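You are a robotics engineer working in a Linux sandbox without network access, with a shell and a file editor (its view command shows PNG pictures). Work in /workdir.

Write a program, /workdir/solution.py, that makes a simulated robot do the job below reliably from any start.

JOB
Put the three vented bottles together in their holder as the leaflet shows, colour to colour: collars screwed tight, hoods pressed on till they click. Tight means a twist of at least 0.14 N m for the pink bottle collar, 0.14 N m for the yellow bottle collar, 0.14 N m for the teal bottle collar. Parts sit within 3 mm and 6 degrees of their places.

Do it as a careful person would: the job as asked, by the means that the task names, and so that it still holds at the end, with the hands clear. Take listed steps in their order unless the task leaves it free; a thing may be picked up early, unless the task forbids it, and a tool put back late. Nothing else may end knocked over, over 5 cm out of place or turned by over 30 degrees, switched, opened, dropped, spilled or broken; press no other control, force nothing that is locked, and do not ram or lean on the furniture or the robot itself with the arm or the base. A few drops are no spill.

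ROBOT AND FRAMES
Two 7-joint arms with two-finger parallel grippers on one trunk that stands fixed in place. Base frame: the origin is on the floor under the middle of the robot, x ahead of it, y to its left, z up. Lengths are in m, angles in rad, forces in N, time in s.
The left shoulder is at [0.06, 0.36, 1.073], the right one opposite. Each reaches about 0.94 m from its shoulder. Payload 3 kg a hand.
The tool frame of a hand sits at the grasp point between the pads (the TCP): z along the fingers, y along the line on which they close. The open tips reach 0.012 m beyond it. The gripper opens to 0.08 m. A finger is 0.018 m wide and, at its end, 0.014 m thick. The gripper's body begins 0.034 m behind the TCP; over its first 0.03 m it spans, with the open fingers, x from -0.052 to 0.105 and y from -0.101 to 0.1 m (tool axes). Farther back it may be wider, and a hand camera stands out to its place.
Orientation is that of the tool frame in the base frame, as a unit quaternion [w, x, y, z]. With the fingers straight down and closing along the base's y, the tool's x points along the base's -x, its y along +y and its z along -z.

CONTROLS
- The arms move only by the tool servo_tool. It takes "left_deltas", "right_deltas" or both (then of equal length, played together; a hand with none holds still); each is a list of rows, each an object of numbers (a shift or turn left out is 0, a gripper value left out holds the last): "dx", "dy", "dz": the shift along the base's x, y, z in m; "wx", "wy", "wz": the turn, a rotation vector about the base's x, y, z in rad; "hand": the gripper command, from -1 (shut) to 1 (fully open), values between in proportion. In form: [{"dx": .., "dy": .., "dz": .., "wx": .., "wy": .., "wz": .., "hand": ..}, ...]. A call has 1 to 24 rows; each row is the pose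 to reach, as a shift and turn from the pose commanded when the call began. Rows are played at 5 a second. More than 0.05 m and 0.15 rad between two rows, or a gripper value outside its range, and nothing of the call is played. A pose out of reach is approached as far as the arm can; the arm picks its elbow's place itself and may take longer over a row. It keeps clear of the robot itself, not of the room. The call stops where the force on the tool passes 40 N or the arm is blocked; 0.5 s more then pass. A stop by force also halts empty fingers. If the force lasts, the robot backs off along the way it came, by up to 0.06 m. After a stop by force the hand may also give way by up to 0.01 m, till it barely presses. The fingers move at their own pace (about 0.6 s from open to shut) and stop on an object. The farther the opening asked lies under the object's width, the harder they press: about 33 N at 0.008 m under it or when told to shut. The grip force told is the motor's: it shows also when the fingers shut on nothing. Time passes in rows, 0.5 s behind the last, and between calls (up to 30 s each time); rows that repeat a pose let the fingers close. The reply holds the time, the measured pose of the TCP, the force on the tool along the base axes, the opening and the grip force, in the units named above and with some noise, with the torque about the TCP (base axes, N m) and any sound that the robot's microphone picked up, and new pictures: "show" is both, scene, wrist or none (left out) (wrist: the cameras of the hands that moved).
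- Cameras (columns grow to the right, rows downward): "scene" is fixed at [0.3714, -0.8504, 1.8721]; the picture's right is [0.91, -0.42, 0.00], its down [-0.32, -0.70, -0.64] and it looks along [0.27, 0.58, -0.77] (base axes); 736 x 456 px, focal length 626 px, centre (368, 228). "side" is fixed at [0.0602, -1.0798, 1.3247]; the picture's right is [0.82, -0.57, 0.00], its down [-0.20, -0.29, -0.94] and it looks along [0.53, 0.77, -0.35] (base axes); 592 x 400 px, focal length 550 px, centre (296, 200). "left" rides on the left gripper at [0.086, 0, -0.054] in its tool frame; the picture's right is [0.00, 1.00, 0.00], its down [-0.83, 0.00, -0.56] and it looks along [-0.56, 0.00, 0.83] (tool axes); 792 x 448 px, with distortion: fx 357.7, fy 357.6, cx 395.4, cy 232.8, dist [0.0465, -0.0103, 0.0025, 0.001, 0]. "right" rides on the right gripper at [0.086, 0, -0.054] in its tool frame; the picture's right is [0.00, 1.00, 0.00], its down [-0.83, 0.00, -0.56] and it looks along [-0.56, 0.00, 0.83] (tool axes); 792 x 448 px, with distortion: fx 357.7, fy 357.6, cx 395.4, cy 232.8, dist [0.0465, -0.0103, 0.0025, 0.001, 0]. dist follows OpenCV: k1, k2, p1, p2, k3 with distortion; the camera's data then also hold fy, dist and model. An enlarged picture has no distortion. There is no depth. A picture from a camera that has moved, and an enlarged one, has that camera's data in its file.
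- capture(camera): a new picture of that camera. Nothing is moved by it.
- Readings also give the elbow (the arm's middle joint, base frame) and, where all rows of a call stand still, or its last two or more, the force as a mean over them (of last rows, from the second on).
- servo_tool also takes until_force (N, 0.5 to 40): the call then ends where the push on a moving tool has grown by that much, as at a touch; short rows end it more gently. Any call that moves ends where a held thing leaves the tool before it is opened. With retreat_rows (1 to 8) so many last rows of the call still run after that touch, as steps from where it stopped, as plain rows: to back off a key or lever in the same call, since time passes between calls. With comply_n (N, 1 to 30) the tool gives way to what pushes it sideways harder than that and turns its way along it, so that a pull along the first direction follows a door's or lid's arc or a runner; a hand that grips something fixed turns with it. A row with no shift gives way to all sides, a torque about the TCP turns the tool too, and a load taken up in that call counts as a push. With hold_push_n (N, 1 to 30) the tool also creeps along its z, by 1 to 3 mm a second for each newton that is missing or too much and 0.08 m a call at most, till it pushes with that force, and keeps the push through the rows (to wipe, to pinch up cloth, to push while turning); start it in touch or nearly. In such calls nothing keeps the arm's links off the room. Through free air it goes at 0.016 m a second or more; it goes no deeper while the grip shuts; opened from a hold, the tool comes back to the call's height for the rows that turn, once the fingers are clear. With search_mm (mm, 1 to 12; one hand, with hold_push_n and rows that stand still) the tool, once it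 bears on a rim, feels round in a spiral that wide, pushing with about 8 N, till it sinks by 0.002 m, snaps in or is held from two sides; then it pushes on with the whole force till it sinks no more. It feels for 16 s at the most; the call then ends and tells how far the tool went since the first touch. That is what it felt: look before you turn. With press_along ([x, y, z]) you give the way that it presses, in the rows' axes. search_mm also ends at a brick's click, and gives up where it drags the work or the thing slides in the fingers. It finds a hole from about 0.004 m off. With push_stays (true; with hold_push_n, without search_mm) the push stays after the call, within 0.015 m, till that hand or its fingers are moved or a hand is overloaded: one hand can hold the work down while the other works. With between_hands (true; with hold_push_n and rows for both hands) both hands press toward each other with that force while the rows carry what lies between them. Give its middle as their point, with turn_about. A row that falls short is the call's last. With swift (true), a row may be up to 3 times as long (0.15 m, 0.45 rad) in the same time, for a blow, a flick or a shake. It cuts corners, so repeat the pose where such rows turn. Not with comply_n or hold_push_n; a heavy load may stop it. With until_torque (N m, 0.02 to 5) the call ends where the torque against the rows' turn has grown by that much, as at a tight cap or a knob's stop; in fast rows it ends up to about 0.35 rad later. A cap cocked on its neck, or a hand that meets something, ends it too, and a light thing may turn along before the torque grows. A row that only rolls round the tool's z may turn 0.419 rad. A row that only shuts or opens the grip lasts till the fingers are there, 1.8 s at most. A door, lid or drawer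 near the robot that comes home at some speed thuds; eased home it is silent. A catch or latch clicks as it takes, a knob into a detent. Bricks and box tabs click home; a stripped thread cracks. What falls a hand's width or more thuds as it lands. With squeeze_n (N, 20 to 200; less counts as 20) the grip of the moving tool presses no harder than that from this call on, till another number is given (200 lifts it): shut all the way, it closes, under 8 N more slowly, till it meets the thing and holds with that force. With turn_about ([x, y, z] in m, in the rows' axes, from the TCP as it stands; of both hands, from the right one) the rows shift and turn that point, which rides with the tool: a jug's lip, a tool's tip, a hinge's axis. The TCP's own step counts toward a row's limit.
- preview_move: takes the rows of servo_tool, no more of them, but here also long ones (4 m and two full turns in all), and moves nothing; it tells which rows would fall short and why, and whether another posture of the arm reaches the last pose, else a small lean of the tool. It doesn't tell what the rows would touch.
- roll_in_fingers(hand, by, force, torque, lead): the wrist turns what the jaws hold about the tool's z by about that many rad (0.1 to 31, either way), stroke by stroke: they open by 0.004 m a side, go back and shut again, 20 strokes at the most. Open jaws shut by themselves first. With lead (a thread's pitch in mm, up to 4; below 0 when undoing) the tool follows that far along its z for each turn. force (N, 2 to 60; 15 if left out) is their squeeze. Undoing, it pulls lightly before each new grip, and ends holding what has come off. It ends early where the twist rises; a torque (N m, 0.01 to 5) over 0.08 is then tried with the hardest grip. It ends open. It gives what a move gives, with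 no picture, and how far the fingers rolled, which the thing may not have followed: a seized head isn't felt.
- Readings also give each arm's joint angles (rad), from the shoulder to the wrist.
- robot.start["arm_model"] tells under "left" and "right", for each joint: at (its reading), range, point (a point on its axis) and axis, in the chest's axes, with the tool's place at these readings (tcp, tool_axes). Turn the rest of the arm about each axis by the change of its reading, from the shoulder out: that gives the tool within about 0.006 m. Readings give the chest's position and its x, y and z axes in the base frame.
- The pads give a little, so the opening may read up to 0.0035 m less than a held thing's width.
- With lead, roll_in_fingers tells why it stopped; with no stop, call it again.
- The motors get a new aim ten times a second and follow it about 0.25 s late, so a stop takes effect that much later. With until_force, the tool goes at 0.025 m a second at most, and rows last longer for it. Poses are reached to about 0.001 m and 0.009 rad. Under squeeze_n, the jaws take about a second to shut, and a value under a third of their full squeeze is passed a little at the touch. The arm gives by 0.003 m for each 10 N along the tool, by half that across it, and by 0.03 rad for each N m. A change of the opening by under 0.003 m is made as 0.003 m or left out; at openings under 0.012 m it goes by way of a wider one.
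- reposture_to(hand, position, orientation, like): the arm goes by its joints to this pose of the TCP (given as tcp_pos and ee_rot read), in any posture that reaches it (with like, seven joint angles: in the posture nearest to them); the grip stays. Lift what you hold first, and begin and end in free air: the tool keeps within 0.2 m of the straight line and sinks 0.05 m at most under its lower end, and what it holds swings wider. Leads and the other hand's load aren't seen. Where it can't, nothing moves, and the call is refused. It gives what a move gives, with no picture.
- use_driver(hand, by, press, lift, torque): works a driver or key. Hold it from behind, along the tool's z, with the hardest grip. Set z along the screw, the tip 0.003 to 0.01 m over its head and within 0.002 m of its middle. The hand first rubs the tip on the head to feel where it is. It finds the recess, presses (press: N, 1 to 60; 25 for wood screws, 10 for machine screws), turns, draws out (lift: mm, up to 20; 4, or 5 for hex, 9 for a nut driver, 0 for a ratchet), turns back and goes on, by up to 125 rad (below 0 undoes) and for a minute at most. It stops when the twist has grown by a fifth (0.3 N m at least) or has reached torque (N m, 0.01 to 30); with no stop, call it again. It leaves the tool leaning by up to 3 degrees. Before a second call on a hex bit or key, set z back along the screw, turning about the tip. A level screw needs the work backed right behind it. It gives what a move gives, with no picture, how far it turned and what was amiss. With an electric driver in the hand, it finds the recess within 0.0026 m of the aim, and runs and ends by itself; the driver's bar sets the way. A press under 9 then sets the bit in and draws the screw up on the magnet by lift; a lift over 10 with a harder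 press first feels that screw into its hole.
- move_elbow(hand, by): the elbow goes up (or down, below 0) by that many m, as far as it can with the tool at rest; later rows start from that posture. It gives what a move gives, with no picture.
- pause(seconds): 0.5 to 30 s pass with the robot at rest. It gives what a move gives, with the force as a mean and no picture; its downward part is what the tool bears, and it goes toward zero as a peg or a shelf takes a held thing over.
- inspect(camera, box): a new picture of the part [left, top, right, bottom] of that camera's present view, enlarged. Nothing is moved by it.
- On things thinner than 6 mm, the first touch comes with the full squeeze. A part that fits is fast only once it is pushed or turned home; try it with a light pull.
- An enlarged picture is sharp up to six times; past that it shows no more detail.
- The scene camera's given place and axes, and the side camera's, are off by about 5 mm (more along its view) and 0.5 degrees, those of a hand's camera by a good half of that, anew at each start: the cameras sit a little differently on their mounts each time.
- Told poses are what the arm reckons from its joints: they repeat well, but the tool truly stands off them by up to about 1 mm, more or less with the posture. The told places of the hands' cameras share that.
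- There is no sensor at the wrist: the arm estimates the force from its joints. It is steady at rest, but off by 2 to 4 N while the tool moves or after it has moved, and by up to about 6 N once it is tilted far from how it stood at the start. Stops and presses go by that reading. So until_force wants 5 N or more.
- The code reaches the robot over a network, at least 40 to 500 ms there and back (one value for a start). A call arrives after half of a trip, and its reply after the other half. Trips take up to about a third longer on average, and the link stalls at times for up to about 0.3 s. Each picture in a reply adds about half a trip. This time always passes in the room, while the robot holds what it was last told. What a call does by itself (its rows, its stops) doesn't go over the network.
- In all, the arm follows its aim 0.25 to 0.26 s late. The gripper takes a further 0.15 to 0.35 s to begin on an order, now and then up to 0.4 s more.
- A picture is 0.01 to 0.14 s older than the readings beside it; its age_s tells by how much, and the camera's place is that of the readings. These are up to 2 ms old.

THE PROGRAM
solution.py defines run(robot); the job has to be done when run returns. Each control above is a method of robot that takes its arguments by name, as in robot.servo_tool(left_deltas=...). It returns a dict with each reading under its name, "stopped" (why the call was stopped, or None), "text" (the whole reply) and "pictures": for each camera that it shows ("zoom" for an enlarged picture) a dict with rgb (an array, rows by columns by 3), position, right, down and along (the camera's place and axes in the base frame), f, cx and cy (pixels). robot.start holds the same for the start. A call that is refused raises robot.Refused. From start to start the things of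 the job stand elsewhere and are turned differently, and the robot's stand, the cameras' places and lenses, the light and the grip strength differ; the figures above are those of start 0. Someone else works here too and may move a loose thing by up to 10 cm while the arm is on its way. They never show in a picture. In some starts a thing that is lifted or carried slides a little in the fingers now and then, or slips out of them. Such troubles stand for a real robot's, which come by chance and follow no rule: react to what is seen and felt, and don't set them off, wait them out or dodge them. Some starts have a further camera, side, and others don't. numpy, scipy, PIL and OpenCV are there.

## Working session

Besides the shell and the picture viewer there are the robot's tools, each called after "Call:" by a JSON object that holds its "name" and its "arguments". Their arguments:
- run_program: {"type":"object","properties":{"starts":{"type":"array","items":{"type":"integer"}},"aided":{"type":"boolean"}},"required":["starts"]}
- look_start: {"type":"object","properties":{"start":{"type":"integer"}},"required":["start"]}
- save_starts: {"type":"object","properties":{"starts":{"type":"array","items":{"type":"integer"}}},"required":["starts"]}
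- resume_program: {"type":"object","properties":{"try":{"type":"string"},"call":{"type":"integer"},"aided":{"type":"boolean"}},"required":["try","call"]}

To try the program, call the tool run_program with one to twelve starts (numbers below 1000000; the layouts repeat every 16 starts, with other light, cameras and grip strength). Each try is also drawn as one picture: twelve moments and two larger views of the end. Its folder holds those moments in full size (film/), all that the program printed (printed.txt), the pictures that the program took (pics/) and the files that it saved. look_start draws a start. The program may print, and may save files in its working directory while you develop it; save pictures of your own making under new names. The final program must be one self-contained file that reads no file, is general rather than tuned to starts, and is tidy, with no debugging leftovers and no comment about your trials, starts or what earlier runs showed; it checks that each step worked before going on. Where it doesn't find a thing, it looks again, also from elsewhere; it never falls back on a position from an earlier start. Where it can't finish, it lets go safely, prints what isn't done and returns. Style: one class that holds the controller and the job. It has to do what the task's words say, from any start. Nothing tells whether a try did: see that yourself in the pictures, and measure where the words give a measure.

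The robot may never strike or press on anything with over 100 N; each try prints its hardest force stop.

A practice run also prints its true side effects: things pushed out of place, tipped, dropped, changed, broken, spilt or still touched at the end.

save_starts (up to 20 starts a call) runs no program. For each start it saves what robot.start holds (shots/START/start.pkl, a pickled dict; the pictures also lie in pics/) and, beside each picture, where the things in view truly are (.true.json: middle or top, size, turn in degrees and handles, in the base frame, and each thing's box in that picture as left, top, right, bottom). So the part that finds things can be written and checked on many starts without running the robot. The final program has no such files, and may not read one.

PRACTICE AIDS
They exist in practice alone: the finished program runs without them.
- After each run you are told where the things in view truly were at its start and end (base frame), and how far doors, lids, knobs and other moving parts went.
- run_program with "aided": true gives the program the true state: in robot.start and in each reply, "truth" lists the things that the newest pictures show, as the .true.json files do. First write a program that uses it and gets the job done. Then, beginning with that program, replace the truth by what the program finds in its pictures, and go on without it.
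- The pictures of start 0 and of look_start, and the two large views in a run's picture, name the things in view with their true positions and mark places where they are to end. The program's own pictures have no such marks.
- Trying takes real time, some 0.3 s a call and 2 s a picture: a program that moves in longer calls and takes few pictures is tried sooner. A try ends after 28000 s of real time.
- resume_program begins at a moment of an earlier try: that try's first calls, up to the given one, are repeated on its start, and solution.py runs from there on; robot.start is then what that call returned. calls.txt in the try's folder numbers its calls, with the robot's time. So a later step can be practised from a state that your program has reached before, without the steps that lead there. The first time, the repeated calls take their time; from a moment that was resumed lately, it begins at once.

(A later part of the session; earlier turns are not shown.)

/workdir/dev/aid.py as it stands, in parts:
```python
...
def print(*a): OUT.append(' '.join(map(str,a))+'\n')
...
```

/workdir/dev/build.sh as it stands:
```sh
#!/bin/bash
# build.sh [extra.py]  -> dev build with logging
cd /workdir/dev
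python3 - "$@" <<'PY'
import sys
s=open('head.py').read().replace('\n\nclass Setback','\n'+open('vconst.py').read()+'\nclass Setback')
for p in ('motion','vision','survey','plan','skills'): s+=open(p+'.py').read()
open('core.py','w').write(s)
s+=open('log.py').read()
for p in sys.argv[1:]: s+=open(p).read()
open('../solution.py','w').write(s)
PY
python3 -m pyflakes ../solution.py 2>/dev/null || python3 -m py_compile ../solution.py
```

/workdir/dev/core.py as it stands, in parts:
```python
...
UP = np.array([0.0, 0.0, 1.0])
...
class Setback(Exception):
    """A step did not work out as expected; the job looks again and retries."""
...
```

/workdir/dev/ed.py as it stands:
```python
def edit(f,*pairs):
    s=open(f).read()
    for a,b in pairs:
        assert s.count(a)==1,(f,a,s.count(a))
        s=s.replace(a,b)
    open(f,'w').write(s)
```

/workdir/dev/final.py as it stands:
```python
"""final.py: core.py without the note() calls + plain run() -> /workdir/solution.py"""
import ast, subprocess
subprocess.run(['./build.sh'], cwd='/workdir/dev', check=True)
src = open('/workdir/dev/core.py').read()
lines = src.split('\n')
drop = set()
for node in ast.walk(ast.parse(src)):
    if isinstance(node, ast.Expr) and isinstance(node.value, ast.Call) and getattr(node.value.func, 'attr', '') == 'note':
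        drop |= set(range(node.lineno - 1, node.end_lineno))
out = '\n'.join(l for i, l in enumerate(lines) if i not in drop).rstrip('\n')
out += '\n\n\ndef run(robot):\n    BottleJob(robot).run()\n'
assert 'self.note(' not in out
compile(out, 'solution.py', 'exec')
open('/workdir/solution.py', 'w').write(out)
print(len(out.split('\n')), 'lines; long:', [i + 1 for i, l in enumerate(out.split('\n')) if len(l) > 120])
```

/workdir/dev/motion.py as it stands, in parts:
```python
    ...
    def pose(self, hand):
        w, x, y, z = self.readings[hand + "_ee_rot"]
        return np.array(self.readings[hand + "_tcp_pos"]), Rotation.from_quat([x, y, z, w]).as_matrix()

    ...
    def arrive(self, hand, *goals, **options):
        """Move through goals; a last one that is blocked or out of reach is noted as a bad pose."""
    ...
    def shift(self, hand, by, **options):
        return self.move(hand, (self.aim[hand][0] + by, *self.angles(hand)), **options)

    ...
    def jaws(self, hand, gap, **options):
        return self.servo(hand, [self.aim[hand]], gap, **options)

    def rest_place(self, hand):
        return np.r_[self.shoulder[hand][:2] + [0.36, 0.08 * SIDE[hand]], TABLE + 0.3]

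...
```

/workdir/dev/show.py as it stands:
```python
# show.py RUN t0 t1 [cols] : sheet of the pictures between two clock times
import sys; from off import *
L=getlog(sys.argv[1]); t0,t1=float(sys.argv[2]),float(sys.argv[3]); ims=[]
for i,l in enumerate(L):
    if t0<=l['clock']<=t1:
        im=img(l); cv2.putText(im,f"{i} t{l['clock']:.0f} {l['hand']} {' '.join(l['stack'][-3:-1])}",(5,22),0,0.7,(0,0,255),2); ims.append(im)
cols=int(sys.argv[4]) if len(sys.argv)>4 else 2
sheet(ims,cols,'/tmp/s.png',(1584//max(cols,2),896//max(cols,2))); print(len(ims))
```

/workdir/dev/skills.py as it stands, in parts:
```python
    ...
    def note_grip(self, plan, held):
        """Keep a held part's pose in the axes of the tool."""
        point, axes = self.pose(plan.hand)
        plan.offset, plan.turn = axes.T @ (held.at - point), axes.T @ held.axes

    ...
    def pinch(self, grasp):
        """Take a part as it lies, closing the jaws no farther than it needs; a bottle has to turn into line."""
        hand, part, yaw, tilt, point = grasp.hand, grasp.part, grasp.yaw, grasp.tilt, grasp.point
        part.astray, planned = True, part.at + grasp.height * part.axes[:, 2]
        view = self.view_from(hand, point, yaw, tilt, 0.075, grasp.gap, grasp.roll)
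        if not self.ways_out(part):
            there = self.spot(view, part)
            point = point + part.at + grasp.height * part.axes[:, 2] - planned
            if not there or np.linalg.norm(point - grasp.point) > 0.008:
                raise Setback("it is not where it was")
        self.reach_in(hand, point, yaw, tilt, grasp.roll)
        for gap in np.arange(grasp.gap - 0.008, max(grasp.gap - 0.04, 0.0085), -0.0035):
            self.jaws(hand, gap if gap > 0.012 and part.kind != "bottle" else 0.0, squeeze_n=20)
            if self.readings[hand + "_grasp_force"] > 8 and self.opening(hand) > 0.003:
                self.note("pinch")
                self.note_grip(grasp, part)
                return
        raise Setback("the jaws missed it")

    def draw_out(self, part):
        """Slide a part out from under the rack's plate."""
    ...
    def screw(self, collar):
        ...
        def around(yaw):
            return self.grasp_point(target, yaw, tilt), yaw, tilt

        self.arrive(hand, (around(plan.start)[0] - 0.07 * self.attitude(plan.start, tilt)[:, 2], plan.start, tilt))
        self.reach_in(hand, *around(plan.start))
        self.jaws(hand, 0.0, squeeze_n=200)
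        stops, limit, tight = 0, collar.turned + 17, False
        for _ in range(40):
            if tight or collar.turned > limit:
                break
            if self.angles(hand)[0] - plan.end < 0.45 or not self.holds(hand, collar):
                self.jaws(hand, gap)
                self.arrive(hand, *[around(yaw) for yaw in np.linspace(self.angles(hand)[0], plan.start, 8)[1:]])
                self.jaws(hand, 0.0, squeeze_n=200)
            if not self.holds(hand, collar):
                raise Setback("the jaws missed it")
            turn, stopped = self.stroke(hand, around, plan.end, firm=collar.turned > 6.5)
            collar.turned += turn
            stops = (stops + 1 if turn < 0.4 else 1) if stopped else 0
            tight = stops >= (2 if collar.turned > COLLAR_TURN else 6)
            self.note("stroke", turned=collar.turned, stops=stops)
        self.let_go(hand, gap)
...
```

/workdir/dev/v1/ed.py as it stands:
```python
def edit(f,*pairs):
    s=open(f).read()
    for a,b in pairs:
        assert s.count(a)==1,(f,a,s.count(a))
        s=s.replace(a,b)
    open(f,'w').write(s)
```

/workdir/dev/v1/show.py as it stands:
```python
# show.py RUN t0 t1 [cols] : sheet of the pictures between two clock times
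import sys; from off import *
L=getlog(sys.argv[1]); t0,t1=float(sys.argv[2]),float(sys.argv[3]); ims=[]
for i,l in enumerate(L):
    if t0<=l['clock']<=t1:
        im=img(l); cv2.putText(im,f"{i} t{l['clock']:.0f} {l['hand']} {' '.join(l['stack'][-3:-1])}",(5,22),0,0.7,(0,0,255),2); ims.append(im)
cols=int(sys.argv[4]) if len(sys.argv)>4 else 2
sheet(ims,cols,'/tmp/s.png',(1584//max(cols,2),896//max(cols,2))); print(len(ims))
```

```bash
cd /workdir/dev; for r in 65 67; do echo == $r; grep -B4 -A1 -E "!!.*(40|force)" ../runs/045_start$r/out.txt | cut -c1-220 | head -12; done; echo == 69; grep -E "DROP|\] right|\] draw|SETBACK|pinch|guess.*like=(0\.[6-9]|1)|cpu" ../runs/045_start69/out.txt | cut -c1-170 | sed -n '8,40p'; grep -h cpu ../runs/045_*/out.txt | tr '\n' ' '
```

```text
== 65
[531] screwed d(-0.1 0.1 0.3) lean0.005 det1.00 s0.87/1.00 err(0.9 -0.1 0.1) tt0
[531] plan yellow collar [ 0.666 -0.265  0.744] lean0.00 c5.4 right -> None pick -0.95 0.00 put -0.02 0.00
[545] pick d(-0.1 -0.4 -0.0) lean0.000 det1.02 s0.94/0.47 err(-0.4 -0.3 -0.2) tt0 F[0.5, -1.4, -0.4] z0.7605 o0.0497 g28.6 
[550] held d(-0.0 1.1 1.2) lean0.004 det1.02 s0.48/0.49 err(0.9 -0.6 -0.8) tt0
[555] !! right [0.6566, 0.0318, 0.7565] 0.0497 [] stopped in row 11 (right hand): the force on the tool passed its limit at 40 N (the readings are fro
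[555] lower short=-0.0012 F[0.4, -1.6, -0.9] z0.7565 o0.0497 g28.9 stopped in row 11 (right hand): the force on the tool passed its limit at 40 N (the readings are fro
== 67
[676] stroke turned=7.7928 stops=0 F[-1.3, 1.3, 6.9] z0.8421 o0.0499 g39.4 
[683] again miss=[-0.0008  0.0003 -0.0041]
[694] stroke turned=9.3238 stops=1 F[-0.4, -1.8, 1.4] z0.8429 o0.0493 g40.2 TORQUE
[702] stroke turned=10.3796 stops=0 F[-5.9, 3.3, 17.6] z0.8426 o0.0492 g40.3 
[706] !! left [0.7224, 0.1115, 0.8353] 0.0622 [] stopped in row 3 (left hand): the force on the tool passed its limit at 40 N (the readings are from 
[706] SETBACK why=stopped in row 3 (left hand): the force on the tool passed its limit at 40 N (the readings
== 69
[208] SETBACK why=stopped in row 1 (left hand): the held thing left the tool; the commanded pose is now the 
[219] guess d(1.6 4.9 0.0) lean0.000 det1.00 s0.76/1.00 err(0.4 -0.2 0.0) tt0 at=[0.6244 0.2818 0.744 ] like=1.3568
[248] right pink bottle left c1.4 yaw0.22 tilt0.44 roll0.00 gap0.063 h0.058 d0.004 -> 0 yaw-3.65 tilt-1.13 z0.800
[261] pinch F[-0.4, 0.6, -0.6] z0.7729 o0.0504 g20.1 
[279] pinch F[1.2, -0.1, -0.4] z0.8 o0.0502 g19.4 TOUCH
[296] guess d(2.3 -0.7 -4.0) lean0.000 det1.00 s0.76/1.00 err(0.0 -0.4 0.0) tt0 at=[0.445  0.0036 0.74  ] like=1.3619
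[350] DROP None vent s-0.42 [ 0.625 -0.182  0.858]
[350] SETBACK why=injected
[361] guess d(-0.1 0.2 0.0) lean0.000 det1.00 s1.00/1.00 err(0.3 1.8 0.0) tt0 at=[ 0.6243 -0.1812  0.797 ] like=1.0
[539] DROP None teat s0.92 [0.586 0.019 0.935]
[539] SETBACK why=injected
[568] guess d(13.9 1.6 20.0) lean2.004 det1.00 s0.84/0.78 err(-0.9 -0.3 1.9) tt117 at=[0.5978 0.0012 0.796 ] like=0.7402
[568] right None teat right c21.1 yaw1.60 tilt0.00 roll0.52 gap0.074 h0.004 d0.013 -> 40 yaw3.56 tilt-1.31 z0.784
[625] SETBACK why=the jaws missed it
[652] guess d(12.6 1.5 20.6) lean2.039 det1.00 s0.87/0.79 err(-0.9 -0.1 1.9) tt117 at=[0.5976 0.0013 0.7966] like=0.774
[652] right None teat right c27.0 yaw1.60 tilt0.00 roll0.52 gap0.072 h0.004 d0.010 -> 116 yaw0.56 tilt0.00 z0.767
[708] SETBACK why=the jaws missed it
[736] guess d(15.2 3.1 20.6) lean2.037 det1.00 s0.83/0.80 err(-0.9 -0.1 2.0) tt117 at=[0.5986 0.0012 0.7966] like=0.7424
[736] right None teat right c23.2 yaw1.60 tilt0.00 roll0.52 gap0.065 h0.012 d0.016 -> 40 yaw3.56 tilt-1.34 z0.786
[793] SETBACK why=the jaws missed it
[816] guess d(14.6 -1.6 17.4) lean2.042 det1.00 s0.87/0.79 err(0.8 -0.5 -1.3) tt117 at=[ 0.5999 -0.0014  0.7934] like=0.7751
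[816] right None teat left c28.5 yaw-1.30 tilt0.00 roll-0.52 gap0.072 h0.004 d0.013 -> 117 yaw-0.65 tilt0.00 z0.770
[875] SETBACK why=the jaws missed it
[894] guess d(14.6 -1.7 15.5) lean2.057 det1.00 s0.76/0.78 err(0.8 1.5 -3.5) tt118 at=[5.988e-01 4.000e-04 7.915e-01] like=0.672
[894] right None teat right c25.3 yaw1.57 tilt0.00 roll0.52 gap0.073 h0.004 d0.004 -> 118 yaw0.56 tilt-0.00 z0.761
[955] SETBACK why=the jaws missed it
[978] guess d(17.5 -0.3 21.7) lean2.076 det1.00 s0.70/0.81 err(-1.2 0.2 2.5) tt117 at=[ 0.5957 -0.0018  0.7977] like=0.6327
[978] right None teat right c19.6 yaw1.57 tilt0.00 roll0.52 gap0.065 h0.012 d0.010 -> 40 yaw3.56 tilt-1.38 z0.788
[1034] SETBACK why=the jaws missed it
[1057] guess d(17.3 -1.4 20.4) lean2.026 det1.00 s0.87/0.77 err(-1.5 1.6 1.9) tt117 at=[ 5.908e-01 -2.000e-04  7.964e-01] like=0.7598
[1057] right None teat left c22.3 yaw-1.30 tilt0.00 roll-0.52 gap0.065 h0.012 d0.016 -> 40 yaw-3.65 tilt-1.33 z0.785
[1113] SETBACK why=the jaws missed it
[1130] guess d(18.6 2.2 19.0) lean2.026 det1.00 s0.80/0.79 err(-0.5 1.6 0.5) tt117 at=[5.894e-01 7.000e-04 7.950e-01] like=0.7102
cpu 44.439477206 cpu 149.316407088 cpu 49.957846624 cpu 64.209662991 cpu 920.051533193 cpu 39.726471369 
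```

```bash
cd /workdir/dev; grep -E "^\[(6[4-9][0-9]|7[0-3][0-9])\]" ../runs/045_start67/out.txt | cut -c1-170; python3 show.py 045_start69 560 600 3; grep -E " (56[789])\.[0-9] s" ../runs/045_start69/calls.txt
```

```text
[643] stroke turned=2.5952 stops=0 F[-1.7, -0.7, 7.3] z0.8431 o0.0501 g39.8 
[650] again miss=[-0.0009 -0.0003 -0.0041]
[660] stroke turned=5.1948 stops=0 F[-2.0, -2.2, 8.1] z0.8426 o0.0503 g40.2 
[666] again miss=[-0.0007  0.0002 -0.0049]
[676] stroke turned=7.7928 stops=0 F[-1.3, 1.3, 6.9] z0.8421 o0.0499 g39.4 
[683] again miss=[-0.0008  0.0003 -0.0041]
[694] stroke turned=9.3238 stops=1 F[-0.4, -1.8, 1.4] z0.8429 o0.0493 g40.2 TORQUE
[702] stroke turned=10.3796 stops=0 F[-5.9, 3.3, 17.6] z0.8426 o0.0492 g40.3 
[706] !! left [0.7224, 0.1115, 0.8353] 0.0622 [] stopped in row 3 (left hand): the force on the tool passed its limit at 40 N (the readings are from 
[706] SETBACK why=stopped in row 3 (left hand): the force on the tool passed its limit at 40 N (the readings
[709] strokes left 0.00 0.84..-1.76
[726] stroke turned=10.5557 stops=1 F[-1.7, -0.7, 2.5] z0.8444 o0.0493 g39.8 TORQUE
[731] stroke turned=10.6379 stops=2 F[-1.4, -0.8, 3.4] z0.8445 o0.0493 g40.2 TORQUE
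[736] screwed d(-0.1 -0.0 0.3) lean0.007 det1.00 s0.92/1.00 err(-0.8 -0.9 0.1) tt0
[736] plan pink collar [ 0.767 -0.265  0.744] lean0.00 c6.2 right -> pink pick 2.23 0.44 put 0.70 0.44
1
328 568.3 s servo_tool
329 568.8 s capture
```

View /tmp/s.png

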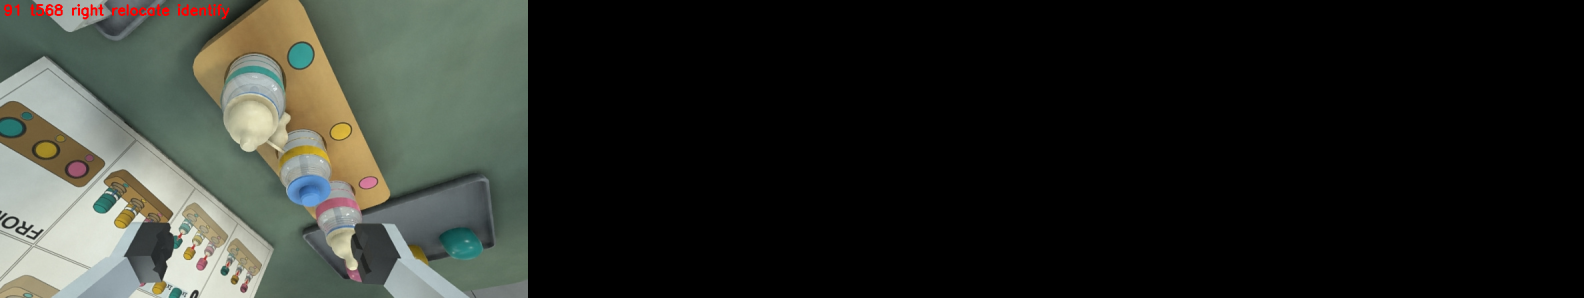

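```bash
cd /workdir/dev; python3 - <<'E'
import glob,re,collections
n=0;c=collections.Counter();zs=[]
for d in sorted(glob.glob('/workdir/runs/03[25]*')+glob.glob('/workdir/runs/045*')):
    T=open(d+'/out.txt').read().split('\n'); k=0
    for a,b in zip(T,T[1:]):
        if ' stroke ' in a and 'TORQUE' not in a:
            n+=1
            if 'again' in b: k+=1; zs.append((d[-2:],re.search(r'F\[.*?, .*?, (.*?)\]',a)[1],b.split()[-1].strip(']')))
print(n,len(zs),zs[:30])
E
grep -E " (69[4-9]|70[0-9])\.[0-9] s" ../runs/045_start67/calls.txt | tr '\n' ';'
```

```text
223 172 [('38', '9.2', '-0.0046'), ('38', '8.5', '-0.0053'), ('38', '8.3', '-0.0055'), ('38', '7.7', '-0.0058'), ('38', '7.6', ''), ('38', '8.4', '-0.0041'), ('38', '8.7', '-0.0057'), ('39', '7.8', '-0.0049'), ('39', '6.9', '-0.0048'), ('39', '6.7', '-0.0047'), ('39', '8.6', '-0.0034'), ('39', '10.0', '-0.0044'), ('39', '8.3', '-0.0045'), ('39', '7.7', '-0.0041'), ('39', '8.5', '-0.0043'), ('40', '7.7', '-0.0052'), ('40', '9.9', '-0.0059'), ('40', '9.0', '-0.0062'), ('40', '18.4', ''), ('40', '8.9', '-0.0048'), ('40', '9.1', '-0.0057'), ('40', '7.9', '-0.0053'), ('40', '8.6', '-0.0045'), ('40', '8.4', '-0.0038'), ('40', '7.1', '-0.0043'), ('41', '6.6', '-0.0043'), ('41', '5.8', '-0.0041'), ('41', '8.9', '-0.0043'), ('41', '7.6', '-0.0058'), ('41', '8.0', '-0.0053')]
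413 694.3 s servo_tool;414 695.4 s servo_tool;415 696.6 s servo_tool;416 697.8 s servo_tool;417 702.5 s servo_tool;418 704.8 s servo_tool;419 706.0 s servo_tool;420 707.4 s servo_tool;421 709.0 s servo_tool;422 709.3 s preview_move;423 709.6 s preview_move;
```

```bash
cd /workdir/dev; cat > ../solution.py <<'E'
def run(robot):
    def p(tag,r): print(tag,round(r['clock'],1),r['left_tcp_pos'],r['left_wrist_force'],r['left_opening'],(r.get('stopped') or '')[:60],[l[:200] for l in r['text'].split('\n') if l and not l.startswith(('left','right','chest','clock','stop','truth'))])
    p('start',robot.start)
    p('open',robot.servo_tool(left_deltas=[{'hand':0.062/0.04-1}]))
    p('up0',robot.servo_tool(left_deltas=[{'dz':0.0}]*2))
    p('up2',robot.servo_tool(left_deltas=[{'dz':0.002}]))
    p('up10',robot.servo_tool(left_deltas=[{'dz':0.01}]))
    p('still',robot.servo_tool(left_deltas=[{'dz':0.0}]*2))
E
```

```text
(no output)
```

Call:
{"name": "resume_program", "arguments": {"try": "045_start67", "call": 417, "aided": true}}

```text
start 67: the program ran to its end; ended at 710 s after 5 calls; force stops 0; side effects: none; picture: runs/046_start67/film.png
truly, at the start (base frame, m): bamboo bottle holder middle [0.711, 0.113, 0.758], turned -90.0 degrees; pink vented bottle middle [0.681, 0.353, 0.787], turned -90.0 degrees; blue vent tube middle [0.596, -0.112, 0.78], turned -90.0 degrees; latex teat middle [0.596, -0.187, 0.761], turned -90.0 degrees; yellow vented bottle middle [0.766, 0.353, 0.787], turned -90.0 degrees; blue vent tube middle [0.681, -0.112, 0.78], turned -90.0 degrees; latex teat middle [0.681, -0.187, 0.761], turned -90.0 degrees; teal vented bottle middle [0.596, 0.353, 0.787], turned -90.0 degrees; blue vent tube middle [0.766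, -0.112, 0.78], turned -90.0 degrees; latex teat middle [0.766, -0.187, 0.761], turned -90.0 degrees; pink bottle collar middle [0.766, -0.265, 0.755], turned -135.0 degrees; pink bottle hood middle [0.766, 0.446, 0.762], turned -135.0 degrees; yellow bottle collar middle [0.596, -0.265, 0.755], turned -135.0 degrees; yellow bottle hood middle [0.681, 0.446, 0.762], turned -135.0 degrees; teal bottle collar middle [0.681, -0.265, 0.755], turned -135.0 degrees; teal bottle hood middle [0.596, 0.446, 0.762], turned -135.0 degrees
truly, at the end (base frame, m): bamboo bottle holder middle [0.712, 0.113, 0.758], turned -90.0 degrees; pink vented bottle middle [0.723, 0.203, 0.791], turned -91.0 degrees; blue vent tube middle [0.723, 0.114, 0.816], turned -142.0 degrees; latex teat middle [0.722, 0.203, 0.853], turned -92.0 degrees; yellow vented bottle middle [0.723, 0.113, 0.791], turned -142.0 degrees; blue vent tube middle [0.723, 0.203, 0.816], turned -89.0 degrees; latex teat middle [0.723, 0.114, 0.853], turned -132.0 degrees; teal vented bottle middle [0.723, 0.024, 0.791], turned -155.0 degrees; blue vent tube middle [0.724, 0.024, 0.816], turned -112.0 degrees; latex teat middle [0.724, 0.024, 0.853], turned -115.0 degrees; pink bottle collar middle [0.766, -0.266, 0.755], turned -135.0 degrees; pink bottle hood middle [0.766, 0.446, 0.762], turned -135.0 degrees; yellow bottle collar middle [0.723, 0.113, 0.836], turned -53.0 degrees; yellow bottle hood middle [0.682, 0.446, 0.762], turned -135.0 degrees; teal bottle collar middle [0.723, 0.024, 0.836], turned 86.0 degrees; teal bottle hood middle [0.58, 0.469, 0.762], turned -151.0 degrees
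start 702.5 [0.7235, 0.1121, 0.8427] [-5.9, 3.3, 17.6] 0.0492  []
open 704.8 [0.7231, 0.1123, 0.8429] [1.4, -0.1, -2.1] 0.0622  []
up0 706.0 [0.7232, 0.1123, 0.843] [1.5, -0.1, -2.1] 0.0622  []
up2 707.1 [0.7236, 0.1122, 0.8351] [0.6, 1.2, 4.4] 0.0622  []
up10 708.2 [0.7232, 0.1117, 0.8443] [-0.3, 0.3, -2.3] 0.0622  []
still 709.4 [0.7232, 0.1116, 0.8443] [-0.3, 0.2, -2.3] 0.0622  []
```

```bash
cd /workdir/dev; python3 - <<'E'
from ed import edit
edit('skills.py',
('''                self.jaws(hand, gap)
                self.arrive(hand, *[around(yaw)''','''                self.jaws(hand, gap)
                self.ease_off(hand)
                self.arrive(hand, *[around(yaw)'''),
("np.arange(grasp.gap - 0.008, max(grasp.gap - 0.04, 0.0085), -0.0035)","np.arange(grasp.gap - 0.008, 0.0085, -0.0035)"),
('''                self.note_grip(grasp, part)
                return
        raise Setback("the jaws missed it")
''','''                self.note_grip(grasp, part)
                return
        self.bad_poses.append((hand, *self.pose(hand)))
        raise Setback("the jaws missed it")
'''))
edit('motion.py',
('''    def rest_place(self, hand):
''','''    def ease_off(self, hand):
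        """A steady push leaves the commanded pose below the tool; a short rise with open jaws takes that up."""
        self.shift(hand, 0.012 * UP)
        self.aim[hand] = self.pose(hand)

    def rest_place(self, hand):
'''))
E
grep -n -A6 "for gap in np.arange" skills.py; python3 mkresume.py 045_start69 569 > /tmp/res.py; ./build.sh /tmp/res.py
```

```text
192:        for gap in np.arange(grasp.gap - 0.008, 0.0085, -0.0035):
193-            self.jaws(hand, gap if gap > 0.012 and part.kind != "bottle" else 0.0, squeeze_n=20)
194-            if self.readings[hand + "_grasp_force"] > 8 and self.opening(hand) > 0.003:
195-                self.note("pinch")
196-                self.note_grip(grasp, part)
197-                return
198-        self.bad_poses.append((hand, *self.pose(hand)))
```

Call:
{"name": "resume_program", "arguments": {"try": "045_start69", "call": 329, "aided": true}}

```text
start 69: the program ran to its end; ended at 1436 s after 395 calls; force stops 0; side effects: none; picture: runs/047_start69/film.png
truly, at the start (base frame, m): bamboo bottle holder middle [0.57, 0.043, 0.758], turned -90.0 degrees; pink vented bottle middle [0.539, 0.282, 0.787], turned -90.0 degrees; blue vent tube middle [0.455, -0.183, 0.78], turned -90.0 degrees; latex teat middle [0.455, -0.258, 0.761], turned -90.0 degrees; yellow vented bottle middle [0.624, 0.283, 0.787], turned -90.0 degrees; blue vent tube middle [0.54, -0.183, 0.78], turned -90.0 degrees; latex teat middle [0.54, -0.258, 0.761], turned -90.0 degrees; teal vented bottle middle [0.454, 0.282, 0.787], turned -90.0 degrees; blue vent tube middle [0.625, -0.183, 0.78], turned -90.0 degrees; latex teat middle [0.625, -0.258, 0.761], turned -90.0 degrees; pink bottle collar middle [0.625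, -0.336, 0.755], turned -135.0 degrees; pink bottle hood middle [0.624, 0.376, 0.762], turned -135.0 degrees; yellow bottle collar middle [0.455, -0.336, 0.755], turned -135.0 degrees; yellow bottle hood middle [0.539, 0.375, 0.762], turned -135.0 degrees; teal bottle collar middle [0.54, -0.336, 0.755], turned -135.0 degrees; teal bottle hood middle [0.454, 0.375, 0.762], turned -135.0 degrees
truly, at the end (base frame, m): bamboo bottle holder middle [0.57, 0.043, 0.758], turned -90.0 degrees; pink vented bottle middle [0.581, 0.133, 0.791], turned -33.0 degrees; blue vent tube middle [0.582, 0.043, 0.816], turned 169.0 degrees; latex teat middle [0.582, 0.134, 0.853], turned -119.0 degrees; yellow vented bottle middle [0.582, 0.043, 0.791], turned 174.0 degrees; blue vent tube middle [0.582, 0.133, 0.816], turned -113.0 degrees; latex teat middle [0.583, -0.047, 0.853], turned 140.0 degrees; teal vented bottle middle [0.582, -0.047, 0.791], turned 141.0 degrees; blue vent tube middle [0.582, -0.047, 0.816], turned 143.0 degrees; latex teat middle [0.582, 0.043, 0.853], turned 159.0 degrees; pink bottle collar middle [0.581, 0.133, 0.836], turned -19.0 degrees; pink bottle hood middle [0.582, 0.133, 0.859], turned -177.0 degrees; yellow bottle collar middle [0.582, 0.043, 0.836], turned -96.0 degrees; yellow bottle hood middle [0.582, 0.043, 0.859], turned -71.0 degrees; teal bottle collar middle [0.582, -0.047, 0.836], turned -32.0 degrees; teal bottle hood middle [0.582, -0.047, 0.859], turned -176.0 degrees
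pink bottle: done
yellow bottle: done
teal bottle: done
```

```bash
cd /workdir/dev; grep -E "\] right|\] draw|SETBACK|pinch|again|stroke|screwed|cpu|!!" ../runs/047_start69/out.txt | grep -v "heard" | cut -c1-150 | head -44; sed -i 's/np.arange(grasp.gap - 0.008, 0.0085, -0.0035):/np.arange(grasp.gap - 0.008, 0.0085, -0.0035):/' skills.py
```

```text
[656] right None teat right c23.5 yaw1.60 tilt0.00 roll0.52 gap0.074 h0.004 d0.019 -> 40 yaw3.56 tilt-1.32 z0.785
[724] SETBACK why=the jaws missed it
[752] right None teat left c13.7 yaw-1.43 tilt0.26 roll0.26 gap0.054 h0.004 d0.013 -> 40 yaw-3.65 tilt-1.09 z0.771
[808] pinch F[2.3, -0.8, -0.9] z0.8077 o0.0273 g12.4 
[822] pinch F[2.9, 0.1, -0.4] z0.7704 o0.0273 g12.6 
[907] strokes left 0.00 1.05..-1.55
[923] again miss=[-0.0001  0.0024  0.0057]
[925] again miss=[0.0009 0.0024 0.0035]
[925] SETBACK why=the arm fell short
[928] strokes right 0.00 1.66..-0.94
[954] stroke turned=2.5923 stops=0 F[-0.2, -2.1, 8.5] z0.8426 o0.0493 g41.4 
[972] stroke turned=5.1947 stops=0 F[-1.0, -0.1, 8.6] z0.842 o0.05 g40.9 
[989] stroke turned=7.7943 stops=0 F[0.3, 0.6, 6.3] z0.842 o0.0502 g40.7 
[1011] stroke turned=9.9442 stops=0 F[-3.4, -0.4, 18.3] z0.8426 o0.05 g40.4 
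[1027] stroke turned=10.0645 stops=1 F[1.2, 0.6, -1.8] z0.8439 o0.0493 g40.4 TORQUE
[1035] stroke turned=10.9565 stops=1 F[-1.4, 2.0, 0.3] z0.8438 o0.0493 g40.2 TORQUE
[1041] stroke turned=10.9989 stops=2 F[0.3, -0.2, 2.9] z0.8441 o0.0493 g40.0 TORQUE
[1046] screwed d(-0.1 -0.1 0.3) lean0.006 det1.00 s0.89/1.00 err(-1.1 0.9 0.1) tt0
[1080] strokes right 0.00 1.54..-1.06
[1100] stroke turned=2.5955 stops=0 F[-0.7, -1.8, 7.4] z0.8418 o0.0502 g41.0 
[1118] stroke turned=5.1869 stops=0 F[-1.6, -4.6, 9.8] z0.8431 o0.0502 g40.6 
[1136] stroke turned=7.7797 stops=0 F[-0.3, -4.5, 8.3] z0.8429 o0.0496 g40.4 
[1156] stroke turned=9.9205 stops=0 F[-3.5, -4.1, 16.8] z0.8428 o0.0493 g40.9 
[1162] stroke turned=10.1295 stops=1 F[-0.7, 2.9, 0.7] z0.843 o0.0493 g40.7 TORQUE
[1179] stroke turned=10.8198 stops=1 F[-1.6, 0.7, 0.4] z0.8438 o0.0493 g39.8 TORQUE
[1188] stroke turned=11.717 stops=1 F[0.0, 0.5, -0.1] z0.8439 o0.0493 g39.5 TORQUE
[1193] stroke turned=11.7551 stops=2 F[-0.6, 1.5, 0.0] z0.8439 o0.0493 g39.6 TORQUE
[1198] screwed d(-0.0 -0.0 -0.1) lean0.004 det1.00 s0.86/1.00 err(-0.5 0.6 -0.3) tt0
[1232] strokes left 0.00 1.19..-1.41
[1258] stroke turned=2.5916 stops=0 F[3.2, -0.6, 8.9] z0.8429 o0.05 g40.7 
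[1276] stroke turned=5.1777 stops=0 F[3.0, 0.6, 7.1] z0.8424 o0.0504 g41.5 
[1294] stroke turned=7.7665 stops=0 F[1.6, -0.7, 10.1] z0.8437 o0.05 g40.9 
[1315] stroke turned=9.6516 stops=1 F[2.1, 1.9, 1.0] z0.8429 o0.0493 g40.4 TORQUE
[1320] stroke turned=9.6984 stops=2 F[2.4, 0.7, 1.3] z0.843 o0.0493 g41.0 TORQUE
[1326] screwed d(-0.1 -0.1 0.4) lean0.005 det1.00 s0.88/1.00 err(-0.5 -0.6 0.2) tt0
cpu 154.987473087
```

```bash
cd /workdir/dev; python3 - <<'E'
from ed import edit
edit('skills.py',
('''        for gap in np.arange(grasp.gap - 0.008, 0.0085, -0.0035):
            self.jaws(hand, gap if gap > 0.012 and part.kind != "bottle" else 0.0, squeeze_n=20)
''','''        steps = () if part.kind == "bottle" else np.arange(grasp.gap - 0.008, 0.012, -0.0035)
        for gap in (*steps, 0.0):
            self.jaws(hand, gap, squeeze_n=20)
'''))
E
python3 final.py; ./build.sh
```

```text
1637 lines; long: []
```

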